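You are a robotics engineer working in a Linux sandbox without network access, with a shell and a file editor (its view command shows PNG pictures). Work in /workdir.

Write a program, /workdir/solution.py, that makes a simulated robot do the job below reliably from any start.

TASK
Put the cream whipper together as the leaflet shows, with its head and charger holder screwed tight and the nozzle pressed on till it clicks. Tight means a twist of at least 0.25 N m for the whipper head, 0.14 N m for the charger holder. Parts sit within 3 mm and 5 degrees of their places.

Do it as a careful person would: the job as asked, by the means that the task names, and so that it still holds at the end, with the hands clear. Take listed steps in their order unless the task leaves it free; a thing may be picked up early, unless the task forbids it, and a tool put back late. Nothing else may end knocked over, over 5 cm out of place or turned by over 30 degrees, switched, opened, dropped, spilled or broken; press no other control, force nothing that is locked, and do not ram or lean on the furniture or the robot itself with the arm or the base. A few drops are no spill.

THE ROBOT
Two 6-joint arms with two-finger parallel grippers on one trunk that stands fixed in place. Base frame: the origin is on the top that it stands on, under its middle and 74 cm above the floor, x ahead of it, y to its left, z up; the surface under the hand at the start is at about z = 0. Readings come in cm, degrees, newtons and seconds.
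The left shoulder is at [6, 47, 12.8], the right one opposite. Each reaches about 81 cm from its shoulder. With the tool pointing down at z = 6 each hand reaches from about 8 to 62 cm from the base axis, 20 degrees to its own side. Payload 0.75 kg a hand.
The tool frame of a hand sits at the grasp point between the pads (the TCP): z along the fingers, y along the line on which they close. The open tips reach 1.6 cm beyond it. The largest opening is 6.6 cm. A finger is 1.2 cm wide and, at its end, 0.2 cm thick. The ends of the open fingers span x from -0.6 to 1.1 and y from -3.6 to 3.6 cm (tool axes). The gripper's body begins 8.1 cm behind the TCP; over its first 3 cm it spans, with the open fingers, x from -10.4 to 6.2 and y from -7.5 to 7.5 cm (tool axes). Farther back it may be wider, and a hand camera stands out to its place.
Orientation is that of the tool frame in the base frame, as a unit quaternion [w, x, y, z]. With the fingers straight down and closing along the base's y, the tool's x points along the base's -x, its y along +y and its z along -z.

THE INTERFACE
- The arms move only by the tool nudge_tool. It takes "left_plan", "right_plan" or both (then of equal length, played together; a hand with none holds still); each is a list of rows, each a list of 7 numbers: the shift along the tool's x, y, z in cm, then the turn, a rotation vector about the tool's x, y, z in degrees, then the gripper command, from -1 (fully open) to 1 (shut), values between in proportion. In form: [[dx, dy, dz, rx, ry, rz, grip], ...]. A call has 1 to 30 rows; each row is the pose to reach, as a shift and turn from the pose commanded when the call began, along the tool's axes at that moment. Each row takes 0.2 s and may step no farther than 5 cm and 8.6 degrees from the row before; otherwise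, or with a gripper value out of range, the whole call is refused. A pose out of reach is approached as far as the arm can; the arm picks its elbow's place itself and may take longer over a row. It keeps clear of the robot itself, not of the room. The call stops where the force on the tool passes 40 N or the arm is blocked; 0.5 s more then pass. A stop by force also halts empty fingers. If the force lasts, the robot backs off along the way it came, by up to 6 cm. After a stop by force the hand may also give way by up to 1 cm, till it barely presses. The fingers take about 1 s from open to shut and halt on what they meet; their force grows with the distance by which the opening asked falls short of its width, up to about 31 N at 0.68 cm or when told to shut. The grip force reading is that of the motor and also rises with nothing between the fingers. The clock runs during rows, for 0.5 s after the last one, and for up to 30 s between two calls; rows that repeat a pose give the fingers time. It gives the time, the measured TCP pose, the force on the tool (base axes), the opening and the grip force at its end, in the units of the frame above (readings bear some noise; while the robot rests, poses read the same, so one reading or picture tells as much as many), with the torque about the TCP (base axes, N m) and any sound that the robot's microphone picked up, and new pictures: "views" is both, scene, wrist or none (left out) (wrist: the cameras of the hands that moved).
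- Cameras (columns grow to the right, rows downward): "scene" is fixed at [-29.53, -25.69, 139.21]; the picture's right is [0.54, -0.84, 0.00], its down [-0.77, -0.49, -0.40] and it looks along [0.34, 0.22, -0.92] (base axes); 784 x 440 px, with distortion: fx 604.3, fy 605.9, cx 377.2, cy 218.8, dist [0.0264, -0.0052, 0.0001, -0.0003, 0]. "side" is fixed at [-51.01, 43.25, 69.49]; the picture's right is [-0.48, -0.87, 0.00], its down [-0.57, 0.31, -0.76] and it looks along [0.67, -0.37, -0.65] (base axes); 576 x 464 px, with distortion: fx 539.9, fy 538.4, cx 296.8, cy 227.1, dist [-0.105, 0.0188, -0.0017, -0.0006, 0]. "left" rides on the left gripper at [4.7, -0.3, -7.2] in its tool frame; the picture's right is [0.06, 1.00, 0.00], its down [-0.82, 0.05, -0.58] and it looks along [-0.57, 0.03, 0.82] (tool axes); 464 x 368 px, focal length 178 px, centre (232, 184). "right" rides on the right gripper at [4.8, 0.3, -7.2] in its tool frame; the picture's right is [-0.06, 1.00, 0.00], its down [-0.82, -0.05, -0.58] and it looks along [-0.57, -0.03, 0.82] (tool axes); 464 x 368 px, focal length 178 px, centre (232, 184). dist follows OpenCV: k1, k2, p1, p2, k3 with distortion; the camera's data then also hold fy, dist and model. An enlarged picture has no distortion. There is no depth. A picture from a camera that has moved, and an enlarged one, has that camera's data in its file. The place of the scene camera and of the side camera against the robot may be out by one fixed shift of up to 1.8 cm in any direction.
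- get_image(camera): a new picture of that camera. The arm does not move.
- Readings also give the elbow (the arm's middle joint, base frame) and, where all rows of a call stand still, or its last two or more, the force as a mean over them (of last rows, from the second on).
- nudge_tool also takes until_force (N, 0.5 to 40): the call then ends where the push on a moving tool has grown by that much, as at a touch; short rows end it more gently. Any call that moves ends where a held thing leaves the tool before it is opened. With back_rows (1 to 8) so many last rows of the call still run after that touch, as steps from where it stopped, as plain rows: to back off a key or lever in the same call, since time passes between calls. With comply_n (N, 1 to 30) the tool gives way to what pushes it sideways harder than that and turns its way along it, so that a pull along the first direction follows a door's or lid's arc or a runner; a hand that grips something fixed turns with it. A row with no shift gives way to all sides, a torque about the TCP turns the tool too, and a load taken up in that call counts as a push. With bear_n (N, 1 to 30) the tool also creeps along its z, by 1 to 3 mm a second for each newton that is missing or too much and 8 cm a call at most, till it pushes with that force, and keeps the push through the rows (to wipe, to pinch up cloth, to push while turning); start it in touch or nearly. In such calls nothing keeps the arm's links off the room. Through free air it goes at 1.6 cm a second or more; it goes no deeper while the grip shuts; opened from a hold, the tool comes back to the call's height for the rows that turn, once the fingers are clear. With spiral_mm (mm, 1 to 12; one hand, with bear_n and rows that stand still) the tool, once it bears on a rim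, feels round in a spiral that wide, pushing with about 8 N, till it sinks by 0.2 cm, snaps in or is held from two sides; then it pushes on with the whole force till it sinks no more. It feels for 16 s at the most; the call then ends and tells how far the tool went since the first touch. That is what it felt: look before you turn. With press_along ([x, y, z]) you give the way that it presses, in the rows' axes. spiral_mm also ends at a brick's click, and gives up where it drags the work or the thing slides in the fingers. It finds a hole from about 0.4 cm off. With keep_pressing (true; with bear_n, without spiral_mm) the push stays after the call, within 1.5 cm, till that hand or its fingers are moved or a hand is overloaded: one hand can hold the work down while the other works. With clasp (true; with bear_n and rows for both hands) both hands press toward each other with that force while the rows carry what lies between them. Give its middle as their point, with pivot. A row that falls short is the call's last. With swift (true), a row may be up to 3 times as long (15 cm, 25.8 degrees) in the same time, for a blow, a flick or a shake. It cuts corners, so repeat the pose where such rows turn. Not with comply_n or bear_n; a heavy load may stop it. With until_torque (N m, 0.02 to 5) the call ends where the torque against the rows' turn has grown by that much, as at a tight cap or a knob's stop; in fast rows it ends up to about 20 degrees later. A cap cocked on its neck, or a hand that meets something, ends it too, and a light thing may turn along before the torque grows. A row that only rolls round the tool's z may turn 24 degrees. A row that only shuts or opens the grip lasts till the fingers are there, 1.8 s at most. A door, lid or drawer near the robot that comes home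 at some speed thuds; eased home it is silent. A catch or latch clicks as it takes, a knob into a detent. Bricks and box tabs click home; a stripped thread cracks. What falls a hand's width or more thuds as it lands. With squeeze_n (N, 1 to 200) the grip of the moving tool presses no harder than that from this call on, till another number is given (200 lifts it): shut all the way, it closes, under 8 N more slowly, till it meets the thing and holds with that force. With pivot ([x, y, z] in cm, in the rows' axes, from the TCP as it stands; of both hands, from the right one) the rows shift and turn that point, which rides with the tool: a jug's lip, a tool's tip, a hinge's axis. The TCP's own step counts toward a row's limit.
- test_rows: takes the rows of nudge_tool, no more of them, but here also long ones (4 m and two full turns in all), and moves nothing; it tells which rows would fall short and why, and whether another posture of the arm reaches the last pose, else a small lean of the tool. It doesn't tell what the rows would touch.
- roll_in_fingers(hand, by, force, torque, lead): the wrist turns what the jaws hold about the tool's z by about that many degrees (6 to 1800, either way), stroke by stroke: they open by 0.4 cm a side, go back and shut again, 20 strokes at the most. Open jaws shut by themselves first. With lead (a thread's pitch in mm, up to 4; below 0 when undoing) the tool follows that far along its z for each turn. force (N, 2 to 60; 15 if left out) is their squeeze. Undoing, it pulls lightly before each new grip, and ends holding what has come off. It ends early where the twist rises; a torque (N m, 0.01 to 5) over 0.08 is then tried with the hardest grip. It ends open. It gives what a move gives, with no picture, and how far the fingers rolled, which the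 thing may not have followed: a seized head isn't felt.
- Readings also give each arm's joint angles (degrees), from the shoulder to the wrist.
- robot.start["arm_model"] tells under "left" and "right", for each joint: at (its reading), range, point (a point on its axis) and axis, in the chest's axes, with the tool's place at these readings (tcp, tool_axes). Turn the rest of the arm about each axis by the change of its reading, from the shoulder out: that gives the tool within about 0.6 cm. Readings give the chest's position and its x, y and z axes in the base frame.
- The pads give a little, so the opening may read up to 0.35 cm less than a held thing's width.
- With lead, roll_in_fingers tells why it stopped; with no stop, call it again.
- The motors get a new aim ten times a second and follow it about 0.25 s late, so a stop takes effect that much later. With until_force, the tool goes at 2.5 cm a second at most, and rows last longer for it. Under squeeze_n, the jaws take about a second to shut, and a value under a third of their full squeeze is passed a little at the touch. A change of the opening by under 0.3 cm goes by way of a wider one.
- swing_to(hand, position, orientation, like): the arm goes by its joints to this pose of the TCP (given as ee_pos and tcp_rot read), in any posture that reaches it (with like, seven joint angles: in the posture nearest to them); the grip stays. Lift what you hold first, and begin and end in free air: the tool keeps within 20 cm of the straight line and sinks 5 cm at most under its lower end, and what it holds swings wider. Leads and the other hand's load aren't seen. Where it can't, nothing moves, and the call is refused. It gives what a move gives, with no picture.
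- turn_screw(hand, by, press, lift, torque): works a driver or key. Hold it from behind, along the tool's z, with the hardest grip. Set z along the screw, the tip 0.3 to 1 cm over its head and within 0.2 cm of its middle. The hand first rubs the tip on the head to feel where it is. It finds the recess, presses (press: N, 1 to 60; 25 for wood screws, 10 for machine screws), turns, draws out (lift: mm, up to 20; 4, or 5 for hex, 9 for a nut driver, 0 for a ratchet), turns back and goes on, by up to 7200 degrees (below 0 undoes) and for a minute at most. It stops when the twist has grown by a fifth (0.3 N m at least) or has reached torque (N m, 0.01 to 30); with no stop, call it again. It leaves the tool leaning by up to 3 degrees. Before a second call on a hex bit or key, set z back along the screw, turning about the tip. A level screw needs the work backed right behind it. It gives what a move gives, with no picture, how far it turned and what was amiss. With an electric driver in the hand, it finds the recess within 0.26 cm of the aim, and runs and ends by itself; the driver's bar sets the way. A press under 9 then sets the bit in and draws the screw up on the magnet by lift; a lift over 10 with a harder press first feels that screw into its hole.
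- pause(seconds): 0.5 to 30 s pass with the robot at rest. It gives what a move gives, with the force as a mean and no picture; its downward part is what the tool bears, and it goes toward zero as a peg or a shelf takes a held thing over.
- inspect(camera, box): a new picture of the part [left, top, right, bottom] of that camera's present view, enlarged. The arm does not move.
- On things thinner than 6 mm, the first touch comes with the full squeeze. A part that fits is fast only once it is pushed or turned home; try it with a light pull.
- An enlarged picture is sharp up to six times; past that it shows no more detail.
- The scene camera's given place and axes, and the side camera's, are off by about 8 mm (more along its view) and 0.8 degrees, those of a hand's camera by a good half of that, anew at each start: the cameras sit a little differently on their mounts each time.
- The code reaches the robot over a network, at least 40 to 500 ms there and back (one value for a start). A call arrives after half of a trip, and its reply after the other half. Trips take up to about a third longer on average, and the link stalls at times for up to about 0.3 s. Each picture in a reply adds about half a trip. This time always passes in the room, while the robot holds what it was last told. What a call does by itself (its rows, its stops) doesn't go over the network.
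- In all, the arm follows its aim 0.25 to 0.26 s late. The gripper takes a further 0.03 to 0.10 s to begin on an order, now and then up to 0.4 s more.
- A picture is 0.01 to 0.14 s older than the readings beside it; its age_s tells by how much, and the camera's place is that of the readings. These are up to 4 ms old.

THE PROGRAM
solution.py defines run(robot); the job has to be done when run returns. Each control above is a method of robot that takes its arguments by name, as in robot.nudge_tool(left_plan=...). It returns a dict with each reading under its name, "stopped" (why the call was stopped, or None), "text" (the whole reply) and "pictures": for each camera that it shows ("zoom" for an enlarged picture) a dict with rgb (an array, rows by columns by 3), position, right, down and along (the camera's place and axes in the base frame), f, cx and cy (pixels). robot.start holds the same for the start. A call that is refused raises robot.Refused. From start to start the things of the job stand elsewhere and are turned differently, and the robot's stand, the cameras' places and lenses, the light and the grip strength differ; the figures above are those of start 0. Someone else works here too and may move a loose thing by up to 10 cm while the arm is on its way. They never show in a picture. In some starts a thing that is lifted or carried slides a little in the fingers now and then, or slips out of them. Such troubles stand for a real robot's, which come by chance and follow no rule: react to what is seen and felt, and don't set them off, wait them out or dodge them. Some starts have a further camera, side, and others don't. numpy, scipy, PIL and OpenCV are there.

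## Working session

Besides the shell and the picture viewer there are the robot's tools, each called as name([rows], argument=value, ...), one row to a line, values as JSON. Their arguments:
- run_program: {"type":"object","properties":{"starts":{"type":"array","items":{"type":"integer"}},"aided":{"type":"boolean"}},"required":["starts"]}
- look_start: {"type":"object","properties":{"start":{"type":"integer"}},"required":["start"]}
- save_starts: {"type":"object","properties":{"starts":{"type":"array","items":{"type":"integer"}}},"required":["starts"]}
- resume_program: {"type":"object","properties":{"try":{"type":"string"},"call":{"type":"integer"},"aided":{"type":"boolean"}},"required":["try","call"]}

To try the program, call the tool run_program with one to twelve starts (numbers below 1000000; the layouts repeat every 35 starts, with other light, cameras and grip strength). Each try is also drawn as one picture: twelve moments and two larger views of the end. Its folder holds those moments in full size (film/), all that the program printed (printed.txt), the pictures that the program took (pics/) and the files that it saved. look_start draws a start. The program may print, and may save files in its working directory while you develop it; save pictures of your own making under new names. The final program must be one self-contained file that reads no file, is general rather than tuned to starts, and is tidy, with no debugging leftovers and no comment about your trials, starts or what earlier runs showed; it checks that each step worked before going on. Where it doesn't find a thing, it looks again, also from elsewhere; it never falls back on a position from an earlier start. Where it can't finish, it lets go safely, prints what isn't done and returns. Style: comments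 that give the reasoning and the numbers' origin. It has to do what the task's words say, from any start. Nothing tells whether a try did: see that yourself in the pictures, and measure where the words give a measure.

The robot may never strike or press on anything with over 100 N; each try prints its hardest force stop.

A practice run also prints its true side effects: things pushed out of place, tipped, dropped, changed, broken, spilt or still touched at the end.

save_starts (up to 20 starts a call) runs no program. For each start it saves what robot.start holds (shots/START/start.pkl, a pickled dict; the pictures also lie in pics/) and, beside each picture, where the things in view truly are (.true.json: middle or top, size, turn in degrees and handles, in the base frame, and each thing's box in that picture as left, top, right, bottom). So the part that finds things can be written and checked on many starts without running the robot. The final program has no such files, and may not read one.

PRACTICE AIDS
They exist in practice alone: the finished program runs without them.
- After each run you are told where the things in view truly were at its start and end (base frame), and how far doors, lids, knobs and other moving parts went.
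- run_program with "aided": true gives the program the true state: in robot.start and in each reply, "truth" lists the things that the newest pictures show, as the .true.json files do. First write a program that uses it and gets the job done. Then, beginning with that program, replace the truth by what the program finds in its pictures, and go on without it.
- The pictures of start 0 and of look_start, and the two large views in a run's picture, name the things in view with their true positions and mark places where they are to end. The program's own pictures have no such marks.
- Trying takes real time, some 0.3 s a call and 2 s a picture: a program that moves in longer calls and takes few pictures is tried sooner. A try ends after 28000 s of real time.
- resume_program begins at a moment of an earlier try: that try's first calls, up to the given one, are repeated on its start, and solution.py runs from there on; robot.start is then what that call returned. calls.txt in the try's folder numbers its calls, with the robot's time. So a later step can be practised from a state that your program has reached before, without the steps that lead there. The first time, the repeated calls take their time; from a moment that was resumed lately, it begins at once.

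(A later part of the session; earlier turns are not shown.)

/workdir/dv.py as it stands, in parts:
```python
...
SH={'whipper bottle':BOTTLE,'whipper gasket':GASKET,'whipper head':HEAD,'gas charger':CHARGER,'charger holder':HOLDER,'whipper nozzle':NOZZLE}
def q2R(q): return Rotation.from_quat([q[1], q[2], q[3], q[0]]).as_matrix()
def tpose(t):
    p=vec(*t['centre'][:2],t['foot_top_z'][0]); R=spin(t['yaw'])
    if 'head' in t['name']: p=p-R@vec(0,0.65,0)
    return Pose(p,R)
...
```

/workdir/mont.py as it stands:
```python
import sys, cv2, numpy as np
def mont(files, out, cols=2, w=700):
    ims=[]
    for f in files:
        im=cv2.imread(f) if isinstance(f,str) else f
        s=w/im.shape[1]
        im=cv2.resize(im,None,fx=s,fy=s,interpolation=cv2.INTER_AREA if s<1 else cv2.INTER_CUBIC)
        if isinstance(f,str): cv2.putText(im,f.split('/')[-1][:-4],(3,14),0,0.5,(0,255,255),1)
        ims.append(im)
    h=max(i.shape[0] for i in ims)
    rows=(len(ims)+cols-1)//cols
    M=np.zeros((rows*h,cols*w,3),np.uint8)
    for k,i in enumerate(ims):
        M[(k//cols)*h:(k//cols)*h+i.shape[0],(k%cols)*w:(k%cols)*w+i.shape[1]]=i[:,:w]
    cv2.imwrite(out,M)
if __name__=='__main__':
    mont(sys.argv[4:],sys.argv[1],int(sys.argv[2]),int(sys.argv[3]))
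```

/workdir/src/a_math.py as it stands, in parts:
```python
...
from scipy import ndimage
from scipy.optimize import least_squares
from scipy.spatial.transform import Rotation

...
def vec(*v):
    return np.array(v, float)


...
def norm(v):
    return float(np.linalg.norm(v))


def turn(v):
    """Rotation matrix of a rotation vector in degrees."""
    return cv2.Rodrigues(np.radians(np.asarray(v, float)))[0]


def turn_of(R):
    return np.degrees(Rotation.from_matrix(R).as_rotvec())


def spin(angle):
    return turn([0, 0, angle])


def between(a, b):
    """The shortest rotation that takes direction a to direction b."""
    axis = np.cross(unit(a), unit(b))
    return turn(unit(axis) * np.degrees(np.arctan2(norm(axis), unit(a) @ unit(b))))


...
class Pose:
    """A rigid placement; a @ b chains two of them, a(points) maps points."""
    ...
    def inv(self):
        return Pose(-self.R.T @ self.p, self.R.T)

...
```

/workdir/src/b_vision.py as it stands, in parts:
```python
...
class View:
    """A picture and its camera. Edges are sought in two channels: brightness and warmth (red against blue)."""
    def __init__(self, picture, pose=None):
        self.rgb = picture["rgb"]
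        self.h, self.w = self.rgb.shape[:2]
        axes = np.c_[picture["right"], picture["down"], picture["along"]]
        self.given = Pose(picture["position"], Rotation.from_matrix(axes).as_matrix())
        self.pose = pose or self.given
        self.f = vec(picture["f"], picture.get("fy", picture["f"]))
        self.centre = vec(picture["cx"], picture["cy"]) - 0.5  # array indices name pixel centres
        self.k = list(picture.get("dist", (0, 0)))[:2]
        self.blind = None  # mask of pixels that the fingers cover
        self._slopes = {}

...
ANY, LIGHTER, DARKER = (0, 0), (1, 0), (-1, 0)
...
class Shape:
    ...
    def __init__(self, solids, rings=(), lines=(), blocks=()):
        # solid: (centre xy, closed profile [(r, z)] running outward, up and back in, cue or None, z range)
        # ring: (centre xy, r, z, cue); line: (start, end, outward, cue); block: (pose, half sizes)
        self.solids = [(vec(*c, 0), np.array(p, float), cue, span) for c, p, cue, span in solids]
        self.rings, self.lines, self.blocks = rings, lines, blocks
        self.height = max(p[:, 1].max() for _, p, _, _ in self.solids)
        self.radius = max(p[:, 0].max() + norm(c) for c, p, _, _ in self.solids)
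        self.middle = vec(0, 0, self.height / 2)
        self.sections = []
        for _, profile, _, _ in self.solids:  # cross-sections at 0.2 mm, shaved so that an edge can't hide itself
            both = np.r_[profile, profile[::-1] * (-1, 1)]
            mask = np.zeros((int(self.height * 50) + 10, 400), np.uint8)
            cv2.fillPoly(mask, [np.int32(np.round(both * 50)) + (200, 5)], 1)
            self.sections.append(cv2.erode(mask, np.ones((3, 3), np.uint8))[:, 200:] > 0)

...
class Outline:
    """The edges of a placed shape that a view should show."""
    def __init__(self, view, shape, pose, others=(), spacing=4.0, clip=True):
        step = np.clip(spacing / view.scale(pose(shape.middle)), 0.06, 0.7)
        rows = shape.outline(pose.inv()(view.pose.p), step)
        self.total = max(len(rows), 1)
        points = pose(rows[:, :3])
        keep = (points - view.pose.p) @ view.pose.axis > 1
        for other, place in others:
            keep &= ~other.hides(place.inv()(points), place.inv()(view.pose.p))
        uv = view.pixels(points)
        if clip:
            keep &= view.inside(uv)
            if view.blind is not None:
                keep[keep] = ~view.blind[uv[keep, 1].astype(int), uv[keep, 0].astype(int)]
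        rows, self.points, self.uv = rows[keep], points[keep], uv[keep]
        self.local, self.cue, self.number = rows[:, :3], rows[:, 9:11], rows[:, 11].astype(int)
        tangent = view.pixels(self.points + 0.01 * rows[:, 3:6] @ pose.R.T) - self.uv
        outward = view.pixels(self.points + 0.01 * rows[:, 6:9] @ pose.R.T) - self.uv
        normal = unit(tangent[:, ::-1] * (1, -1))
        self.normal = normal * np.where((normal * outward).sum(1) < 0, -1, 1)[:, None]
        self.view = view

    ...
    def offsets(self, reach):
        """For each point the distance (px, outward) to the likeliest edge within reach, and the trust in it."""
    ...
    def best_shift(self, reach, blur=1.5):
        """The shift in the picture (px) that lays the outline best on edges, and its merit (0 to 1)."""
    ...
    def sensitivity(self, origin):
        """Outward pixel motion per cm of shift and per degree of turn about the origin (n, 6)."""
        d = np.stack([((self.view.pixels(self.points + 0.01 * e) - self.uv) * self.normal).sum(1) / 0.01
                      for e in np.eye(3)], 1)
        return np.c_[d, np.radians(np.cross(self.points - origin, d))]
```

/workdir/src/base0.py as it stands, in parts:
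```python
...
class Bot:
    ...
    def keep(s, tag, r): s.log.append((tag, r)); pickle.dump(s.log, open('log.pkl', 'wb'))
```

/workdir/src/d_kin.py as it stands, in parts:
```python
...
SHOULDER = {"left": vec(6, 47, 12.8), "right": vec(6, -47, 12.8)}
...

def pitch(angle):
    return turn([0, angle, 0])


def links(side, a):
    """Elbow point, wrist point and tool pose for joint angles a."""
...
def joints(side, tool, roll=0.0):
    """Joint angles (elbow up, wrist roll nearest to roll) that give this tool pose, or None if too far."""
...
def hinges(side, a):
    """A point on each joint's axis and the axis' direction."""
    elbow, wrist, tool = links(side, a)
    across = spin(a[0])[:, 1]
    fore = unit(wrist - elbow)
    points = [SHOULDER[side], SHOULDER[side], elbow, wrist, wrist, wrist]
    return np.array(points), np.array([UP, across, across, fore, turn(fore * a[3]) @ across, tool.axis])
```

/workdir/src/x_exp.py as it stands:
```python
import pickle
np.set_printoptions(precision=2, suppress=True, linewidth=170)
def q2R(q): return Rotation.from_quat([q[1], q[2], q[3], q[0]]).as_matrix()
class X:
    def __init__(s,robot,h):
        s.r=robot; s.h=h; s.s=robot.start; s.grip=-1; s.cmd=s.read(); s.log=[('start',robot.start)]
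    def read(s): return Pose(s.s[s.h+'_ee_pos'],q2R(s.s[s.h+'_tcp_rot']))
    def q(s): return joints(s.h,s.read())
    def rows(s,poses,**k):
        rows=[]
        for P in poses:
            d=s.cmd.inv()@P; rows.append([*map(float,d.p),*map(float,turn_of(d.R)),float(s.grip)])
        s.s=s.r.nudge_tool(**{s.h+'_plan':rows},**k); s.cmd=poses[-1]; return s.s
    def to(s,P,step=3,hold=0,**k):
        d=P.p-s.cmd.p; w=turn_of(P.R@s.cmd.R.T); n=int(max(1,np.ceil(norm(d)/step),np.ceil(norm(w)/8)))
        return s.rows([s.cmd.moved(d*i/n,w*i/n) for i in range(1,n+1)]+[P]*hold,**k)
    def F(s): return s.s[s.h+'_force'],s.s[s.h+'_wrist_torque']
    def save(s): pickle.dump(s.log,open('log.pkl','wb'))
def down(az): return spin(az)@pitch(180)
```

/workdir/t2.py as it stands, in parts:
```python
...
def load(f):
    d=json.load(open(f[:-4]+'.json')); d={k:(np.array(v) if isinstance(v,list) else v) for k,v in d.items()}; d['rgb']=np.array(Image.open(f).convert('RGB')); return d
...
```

```bash
cd /workdir
sed -i 's/^from scipy.spatial.transform import Rotation/from scipy.spatial import ConvexHull\nfrom scipy.spatial.transform import Rotation/' src/a_math.py
python3 - <<'EOF'
s=open('/workdir/src/a_math.py').read()
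s=s.replace("""    return np.degrees(Rotation.from_matrix(R).as_rotvec())
""","""    return np.degrees(cv2.Rodrigues(R)[0].ravel())
""")
s=s.replace("""def between(a, b):""","""def pitch(angle):
    return turn([0, angle, 0])


def between(a, b):""")
open('/workdir/src/a_math.py','w').write(s)
s=open('/workdir/src/d_kin.py').read()
s=s.replace("""def pitch(angle):
    return turn([0, angle, 0])


""","")
open('/workdir/src/d_kin.py','w').write(s)
s=open('/workdir/src/b_vision.py').read()
s=s.replace("""        self.blind = None  # mask of pixels that the fingers cover
""","""        self.covers = []  # (shape, pose) of what is known to stand in the way, such as the fingers
""")
s=s.replace("for other, place in others:","for other, place in [*others, *view.covers]:")
s=s.replace("""            if view.blind is not None:
                keep[keep] = ~view.blind[uv[keep, 1].astype(int), uv[keep, 0].astype(int)]
""","")
s=s.replace('''        self.height = max(p[:, 1].max() for _, p, _, _ in self.solids)
        self.radius = max(p[:, 0].max() + norm(c) for c, p, _, _ in self.solids)
''','''        self.round = not lines
        self.height = max([p[:, 1].max() for _, p, _, _ in self.solids], default=0.0)
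        self.radius = max([p[:, 0].max() + norm(c) for c, p, _, _ in self.solids], default=1.0)
''')
s+='''

def fit(view, shape, pose, loose, reach=0.0, others=(), origin=None):
    """Lay a shape on the picture's edges, starting from a guess.

    loose: how far the guess may be out (shifts in cm, then turns in degrees about the origin, in the outer axes).
    reach: pixels within which the outline is first sought as a whole.
    """
    origin = shape.middle if origin is None else origin
    loose = np.asarray(loose, float)
    outline = Outline(view, shape, pose, others)
    if len(outline) < 8:
        return Fit(view, shape, pose, outline)
    moved = np.zeros(6)
    if reach:
        shift, _ = outline.best_shift(reach, 1.5 if view.scale(pose.p) * shape.radius > 15 else 0.8)
        J = outline.sensitivity(pose(origin))[:, :3]
        moved[:3] = np.linalg.solve(J.T @ J + np.diag(loose[:3] ** -2.0) * 10, J.T @ (outline.normal @ shift))
        pose = pose.moved(moved[:3])
    widest = np.clip(0.17 * view.scale(pose.p), 2.0, 8.0)
    for window in np.geomspace(widest, 1.5, 6):
        outline = Outline(view, shape, pose, others, spacing=np.clip(view.scale(pose.p) / 8, 1.5, 4))
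        if len(outline) < 8:
            break
        gaps, trust = outline.offsets(window)
        J = outline.sensitivity(pose(origin))
        step = np.zeros(6)
        for _ in range(3):
            w = trust / (1 + ((gaps - J @ step) / (window / 2)) ** 2) * min(1, 60 / len(gaps)) / (window / 3) ** 2
            step = np.linalg.solve(J.T @ (w[:, None] * J) + np.diag(loose ** -2), J.T @ (w * gaps) - moved / loose ** 2)
        moved += step
        centre = pose(origin)
        pose = Pose(centre + step[:3], turn(step[3:]) @ pose.R) @ Pose(-origin)
    return Fit(view, shape, pose, Outline(view, shape, pose, others, spacing=np.clip(view.scale(pose.p) / 8, 1.5, 4)))


class Fit:
    """A fitted pose; merit is the share of its visible outline that lies on an edge, shown the share that is visible."""

    def __init__(self, view, shape, pose, outline):
        self.view, self.shape, self.pose, self.outline = view, shape, pose, outline
        self.shown, self.merit = len(outline) / outline.total, 0.0
        if len(outline) >= 8:
            slack = 0.6 + 0.02 * view.scale(pose.p)  # the models are good to about 0.2 mm
            self.gaps, trust = outline.offsets(1.5 * slack)
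            self.trust = trust / (1 + (self.gaps / slack) ** 4)
            self.merit = float(self.trust.mean())

    def evidence(self):
        """(S, b): the edges say S @ move = b for a small move of the shape about its middle, in units of the error."""
        middle = self.pose(self.shape.middle)
        scale = self.view.scale(middle)
        bias = 0.012 + 0.2 / scale  # cm by which an edge may be misplaced all round
        w = np.sqrt(self.trust * min(1, 30 / len(self.trust))) / (bias * scale)
        Q, S = np.linalg.qr(self.outline.sensitivity(middle) * w[:, None])
        ray = middle - self.view.pose.p
        doubt = np.diag([0.04 ** 2] * 3 + [(0.1 + np.degrees(bias / max(self.shape.height, self.shape.radius))) ** 2] * 3)
        doubt[:3, :3] += np.outer(ray, ray) * (0.003 + bias / self.shape.radius) ** 2  # size tells depth only roughly
        white = np.linalg.inv(np.linalg.cholesky(np.eye(6) + S @ doubt @ S.T))
        return white @ S, white @ Q.T @ (w * self.gaps)
'''
open('/workdir/src/b_vision.py','w').write(s)
s=open('/workdir/src/c_parts.py').read()
s+='''

# Tool frame, y counted from a finger's inner face; triangulated from hand pictures at four openings.
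TIP, TIP_X = 1.6, 0.33  # the tips end 1.6 cm beyond the TCP; their middle lies a little toward the hand camera
FINGER_EDGES = [((0.83, 0.31, 1.4), (1.32, 1.36, -1.0), (1, 0.5, 0.4)), ((0.82, -0.01, 1.63), (-0.13, -0.01, 1.63), (0, -1, 1)),
                ((-0.27, 0.01, 1.4), (-1.15, 0.26, -1.0), (-1, -1, 0.3))]
FINGER_HULL = np.array([(0.9, -0.05, 1.7), (-0.25, -0.05, 1.7), (0.9, 0.3, 1.7), (1.7, 0.6, -2.5), (1.8, 2.2, -2.5),
                        (2.7, 1.0, -5), (2.7, 3.2, -5), (-2.8, 0.6, -5.4), (2.7, 4.2, -8), (-3.5, 4.2, -8), (-3.5, 0.8, -8)])


class Fingers(Shape):
    """The two fingers at an opening: their edges calibrate the hand camera, their hulls tell what they hide."""

    def __init__(self, opening, edges=False):
        def placed(points, side):
            return (np.array(points, float) + (0, opening / 2, 0)) * (1, side, 1)

        super().__init__([], lines=[(placed(a, s), placed(b, s), vec(*out) * (1, s, 1), LIGHTER)
                                    for a, b, out in FINGER_EDGES for s in (-1, 1)])
        self.radius, self.middle = opening / 2 + 1, vec(0, 0, 0.5)
        self.hulls = [] if edges else [ConvexHull(placed(FINGER_HULL, s)).equations for s in (-1, 1)]

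    def hides(self, points, eye):
        hidden = np.zeros(len(points), bool)
        for faces in self.hulls:  # clip each line of sight against the hull's faces
            far, near = points @ faces[:, :3].T + faces[:, 3], faces[:, :3] @ eye + faces[:, 3]
            t = near / np.where(np.abs(near - far) < 1e-9, 1e-9, near - far)
            enter, leave = np.where(near > far, t, 0).max(1), np.where(near > far, 1, t).min(1)
            hidden |= np.maximum(enter, 0) < np.minimum(leave, 1)
        return hidden
'''
open('/workdir/src/c_parts.py','w').write(s)
EOF
cat > src/e_survey.py <<'EOF'


# ---------------------------------------------------------------- calibration

class Survey:
    """One least-squares estimate of the arms' joint offsets, all cameras' mounts and the places of standing things.

    The readings are some degrees off, but constant joint offsets explain nearly all of that. Things of known shape
    that stand upright on the table serve as landmarks: every sighting of one improves the whole estimate.
    """

    def __init__(self):
        self.x, self.prior, self.sigma = np.zeros(0), np.zeros(0), np.zeros(0)
        self.index, self.mounts, self.sightings = {}, {}, []
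        self.cov = np.zeros((0, 0))

    def declare(self, key, value, sigma):
        self.index[key] = np.arange(len(self.x), len(self.x) + len(value))
        self.x, self.prior, self.sigma = np.r_[self.x, value], np.r_[self.prior, value], np.r_[self.sigma, sigma]
        self.cov = block_diag(self.cov, np.diag(np.square(sigma)))

    def __getitem__(self, key):
        return self.x[self.index[key]]

    def add_camera(self, name, mount):
        """mount: the given pose, of a hand camera in its tool's frame. The sigmas are the stated errors."""
        self.mounts[name] = mount
        if name in SHOULDER:
            self.declare(name, np.zeros(6), [0.5] * 3 + [0.4] * 3)
            self.declare((name, "joints"), np.zeros(6), [1.2, 1.2, 1.5, 2.5, 2.5, 2.0])
            self.declare((name, "foot"), np.zeros(3), [0.3, 0.3, 0.1])
        else:
            self.declare(name, np.zeros(6), [1.2] * 3 + [0.6] * 3)

    def add_mark(self, pose, rise=0.003):
        """A new landmark (x, y, z, yaw); rise is how far its height is in doubt."""
        key = len(self.index)
        self.declare(key, [*pose.p, pose.yaw], [20, 20, rise, 90])
        return key

    def mark(self, key):
        return Pose(self[key][:3], spin(self[key][3]))

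    def mount(self, name):
        return self.mounts[name].moved(self[name][:3], self[name][3:])

    def tool(self, side, angles):
        """Where the tool truly is at these joint readings."""
        return links(side, angles + self[side, "joints"])[2].moved(self[side, "foot"])

    def angles(self, side, tool, roll=0.0):
        """The joint readings at which the tool is truly at this pose, or None."""
        a = joints(side, tool.moved(-self[side, "foot"]), roll)
        return None if a is None else a - self[side, "joints"]

    def camera(self, name, angles=None):
        return self.mount(name) if angles is None else self.tool(name, angles) @ self.mount(name)

    def _drift(self, name, angles, point, key):
        """How a landmark moves against a camera (shift at the point, turn) per unit of each unknown."""
        J = np.zeros((6, len(self.x)))

        def hinge(columns, origins, axes):
            J[:, columns] = -np.r_[np.radians(np.cross(axes, point - origins)).T, axes.T]

        frame = np.eye(3) if angles is None else self.tool(name, angles).R
        J[:3, self.index[name][:3]] = -frame
        hinge(self.index[name][3:], self.camera(name, angles).p, frame.T)
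        if angles is not None and key != "fingers":
            hinge(self.index[name, "joints"], *hinges(name, angles + self[name, "joints"]))
            J[:3, self.index[name, "foot"]] = -np.eye(3)
        if key not in ("fingers", None):
            J[[0, 1, 2, 5], self.index[key]] = 1
        return J

    def doubt(self, view, point, key=None):
        """Standard deviation (cm across the line of sight) of where a view should show a landmark's point."""
        J = self._drift(view.name, view.angles, point, key)[:3]
        J = view.pose.R[:, :2].T @ J
        return float(np.sqrt(np.linalg.eigvalsh(J @ self.cov @ J.T)[-1]))

    def add(self, found, key):
        """Record a fit as a sighting of a landmark, or of the camera's own fingers."""
        view = found.view
        S, b = found.evidence()
        self.sightings.append((view.name, view.angles, key, found.shape, view.pose.inv() @ found.pose,
                               S @ block_diag(view.pose.R, view.pose.R), b))

    def _residual(self, name, angles, key, shape, seen, S, b):
        camera = self.camera(name, angles)
        seen = camera @ seen
        expected = self.tool(name, angles) if key == "fingers" else self.mark(key)
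        turned = turn_of(between(seen.axis, expected.axis) if shape.round else expected.R @ seen.R.T)
        S = S @ block_diag(camera.R.T, camera.R.T)
        J = self._drift(name, angles, seen(shape.middle), key)
        if shape.round:
            J[5] = 0
        return S @ np.r_[expected(shape.middle) - seen(shape.middle), turned] - b, S @ J

    def surprise(self, found, key):
        """By how many standard deviations a fit disagrees with all that is known of a landmark."""
        self.add(found, key)
        r, J = self._residual(*self.sightings.pop())
        return float(np.sqrt(r @ np.linalg.solve(np.eye(6) + J @ self.cov @ J.T, r)))

    def solve(self, rounds=3):
        """Gauss-Newton; after the first round, sightings that fit badly lose their weight."""
        for n in range(rounds):
            H, g = np.diag(self.sigma ** -2), (self.prior - self.x) / self.sigma ** 2
            for sighting in self.sightings:
                r, J = self._residual(*sighting)
                w = 1 / (1 + r @ r / 16) if n else 1 / np.sqrt(1 + r @ r / 400)
                H += w * J.T @ J
                g -= w * J.T @ r
            self.cov = np.linalg.inv(H)
            self.x = self.x + self.cov @ g
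EOF
sed -i 's/^from scipy.optimize/from scipy.linalg import block_diag\nfrom scipy.optimize/' src/a_math.py
cat > t10.py <<'EOF'
from dv import *
h='right'
L=pickle.load(open('runs/004_start6/log.pkl','rb')); st=L[0][1]; T={x['name']:x for t,r in L for x in r['truth']}
S=Survey()
def rd(r): return Pose(r[h+'_ee_pos'],q2R(r[h+'_tcp_rot']))
S.add_camera(h,rd(st).inv()@View(st['pictures'][h]).given); S.add_camera('scene',View(st['pictures']['scene']).given)
M={}
for t,r in L:
    if t.startswith('scene'):
        n=t[6:]; v=View(r['pictures']['zoom']); v.name='scene'; v.angles=None
        f=fit(v,SH[n],tpose(T[n]),[2,2,.01,.01,.01,10],60); M[n]=S.add_mark(f.pose); S.add(f,M[n])
S.solve()
def hv(r,p):
    a=joints(h,rd(r),r[h+'_joint angles'][6]); v=View(p,S.camera(h,a)); v.name=h; v.angles=a; v.covers=[(Fingers(6.6),S.tool(h,a))]; return v
ims=[]
for k,(t,r) in enumerate(L):
    if t[0]=='w':
        w=r; t0=time.time()
        if len(S.sightings)<7:
            v=hv(r,r['pictures'][h]); tool=S.tool(h,v.angles); v.covers=[]; f=fit(v,Fingers(6.6,True),tool,[.6]*3+[.1]*3,30); print('fing',f.merit,(tool.inv()@f.pose).p); S.add(f,'fingers'); S.solve()
        txt=''
        for n in ['whipper gasket','whipper bottle','charger holder','whipper head','gas charger','whipper nozzle']:
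            v=hv(r,r['pictures'][h]); p=S.mark(M[n]); d=S.doubt(v,p(SH[n].middle),M[n])
            f=fit(v,SH[n],p,[d+.1]*3+[.5,.5,2],3*d*v.scale(p.p)+2,[(SH[m],S.mark(M[m])) for m in M if m!=n])
            if f.shown>.5 and f.merit>.25:
                s=S.surprise(f,M[n]); txt+=f' {n[-6:]} d{d:.2f} m{f.merit:.2f} s{s:.1f}'
                if s<6: S.add(f,M[n]); S.solve(2)
        if k<17 or k%4==0: print(txt,'|',S[h,'joints'],S[h][:3],'%.1fs'%(time.time()-t0))
    if t[0]=='z':
        n=t[2:]; v=hv(w,r['pictures']['zoom']); p=S.mark(M[n]); f=fit(v,SH[n],p,[.3,.3,.02,.1,.1,3],20); print(t,round(f.merit,2),f.pose.p-p.p,round(S.surprise(f,M[n]),1)); S.add(f,M[n]); S.solve()
print(S[h],S[h,'foot'],np.array([S[M[n]][:2]-tpose(T[n]).p[:2] for n in M]).T)
EOF
python3 t10.py
```

```text
fing 0.562494795375024 [-0.08  0.53 -0.19]
 gasket d2.76 m0.89 s2.2 bottle d0.43 m0.61 s1.2 holder d0.15 m0.75 s3.8 r head d0.15 m0.57 s2.6 | [ 0.34 -0.63 -1.32 -2.34  1.26 -0.73] [ 0.07 -0.5   0.19] 0.6s
 gasket d0.17 m0.90 s3.9 bottle d0.06 m0.53 s2.3 holder d0.07 m0.64 s4.5 harger d0.10 m0.57 s3.8 | [ 0.41 -0.63 -0.93 -2.74 -0.01 -0.68] [ 0.09 -0.55 -0.01] 0.4s
 gasket d0.04 m0.91 s1.0 bottle d0.03 m0.61 s1.4 holder d0.03 m0.80 s2.6 harger d0.05 m0.65 s3.6 nozzle d0.06 m0.30 s1.7 | [ 0.64  0.27 -0.98 -2.58 -0.27 -0.61] [ 0.35 -0.32 -0.29] 0.8s
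 gasket d0.04 m0.89 s2.1 harger d0.05 m0.46 s3.2 nozzle d0.04 m0.31 s2.1 | [ 0.6   0.16 -0.78 -2.52 -0.38 -0.65] [ 0.36 -0.28 -0.34] 0.5s
 gasket d0.02 m0.91 s1.8 bottle d0.03 m0.45 s0.9 holder d0.03 m0.79 s2.6 harger d0.03 m0.58 s3.7 | [ 0.59  0.14  0.02 -2.59 -1.18 -0.72] [ 0.39 -0.24 -0.67] 0.8s
z whipper head 0.79 [-0.04  0.04 -0.06] 1.3
z whipper head 0.75 [-0.02  0.05 -0.05] 1.1
z charger holder 0.88 [ 0.03  0.01 -0.  ] 1.0
z charger holder 0.84 [ 0.04 -0.02 -0.01] 1.2
z whipper bottle 0.89 [-0.03  0.03 -0.04] 1.4
z whipper bottle 0.91 [ 0.    0.   -0.04] 0.8
z whipper gasket 0.91 [-0.02 -0.01 -0.03] 1.1
z whipper gasket 0.88 [-0.01  0.   -0.05] 1.0
z whipper nozzle 0.53 [-0.02  0.01 -0.01] 1.4
z whipper nozzle 0.37 [-0.02  0.01 -0.01] 1.7
z gas charger 0.68 [ 0.04 -0.04  0.  ] 1.3
z gas charger 0.65 [ 0.02 -0.04  0.01] 1.2
[ 0.42 -0.26 -0.78  0.09  0.45  0.19] [-0.01 -0.01  0.1 ] [[ 0.46  0.51  0.62  0.56  0.5   0.56]
 [-0.26 -0.28 -0.19 -0.16 -0.17 -0.24]]
```

```bash
cd /workdir; ls; wc -l src/*; cat mk.sh; cat dv.py
```

```text
cal6.pkl
dv.py
mk.sh
mont.py
pics
runs
shots
solution.py
src
start0
t1.py
t10.py
t2.py
t3.py
t4.py
t5.py
t6.py
t7.py
t8.py
t9.py
tr.py
v
   86 src/a_math.py
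  276 src/b_vision.py
   35 src/base0.py
   65 src/c_parts.py
   45 src/d_kin.py
   17 src/e1.py
   35 src/e2.py
   20 src/e3.py
  116 src/e_survey.py
   19 src/x_exp.py
  714 total
#!/bin/bash
cd /workdir; cat src/[a-d]_*.py src/x_exp.py "$@" > solution.py
import sys,glob,pickle,json,time,os
for _f in sorted(glob.glob('/workdir/src/[a-k]_*.py')): exec(compile(open(_f).read(),_f,'exec'))
from mont import mont
np.set_printoptions(precision=2, suppress=True, linewidth=170)
SH={'whipper bottle':BOTTLE,'whipper gasket':GASKET,'whipper head':HEAD,'gas charger':CHARGER,'charger holder':HOLDER,'whipper nozzle':NOZZLE}
def q2R(q): return Rotation.from_quat([q[1], q[2], q[3], q[0]]).as_matrix()
def tpose(t):
    p=vec(*t['centre'][:2],t['foot_top_z'][0]); R=spin(t['yaw'])
    if 'head' in t['name']: p=p-R@vec(0,0.65,0)
    return Pose(p,R)
def draw(view,items,S=2,gain=1.3,col=(0,255,0),im=None):
    if im is None: im=np.clip(cv2.resize(view.rgb[...,::-1],None,fx=S,fy=S,interpolation=cv2.INTER_CUBIC)*float(gain),0,255).astype('u1')
    for sh,po in items:
        o=Outline(view,sh,po,[x for x in items if x[1] is not po],spacing=8/S)
        for u in (o.uv+.5)*S-.5: cv2.circle(im,tuple(np.int32(u*16)),12,col,-1,cv2.LINE_AA,4)
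    return im
def crop(im,view,P,half,S=2):
    u=(view.pixels(P)+.5)*S; h=int(half*view.scale(P)*S)
    return cv2.getRectSubPix(im,(2*h,2*h),tuple(map(float,u)))
def qfit(view,sh,po,sig,reach=30,others=()):
    sig=np.array(sig,float)
    if reach:
        o=Outline(view,sh,po,others,clip=False); s,m=o.best_shift(reach)
        c=po(sh.middle); d=view.rays(view.pixels(c)+s); po=po.moved(view.pose.p+d*((c-view.pose.p)@view.pose.axis)-c)
    x=np.zeros(6)
    for r in (8,6,4,3,2,1.5,1.5):
        o=Outline(view,sh,po,others); e,w=o.offsets(r); J=o.sensitivity(po.p)
        w=w/(1+(e/(r/2))**2)
        dx=np.linalg.solve(J.T@(w[:,None]*J)/4+np.diag(sig**-2),J.T@(w*e)/4-x/sig**2); x+=dx; po=po.moved(dx[:3],dx[3:])
    return po,float((w*(abs(e)<1.2)).mean())
```

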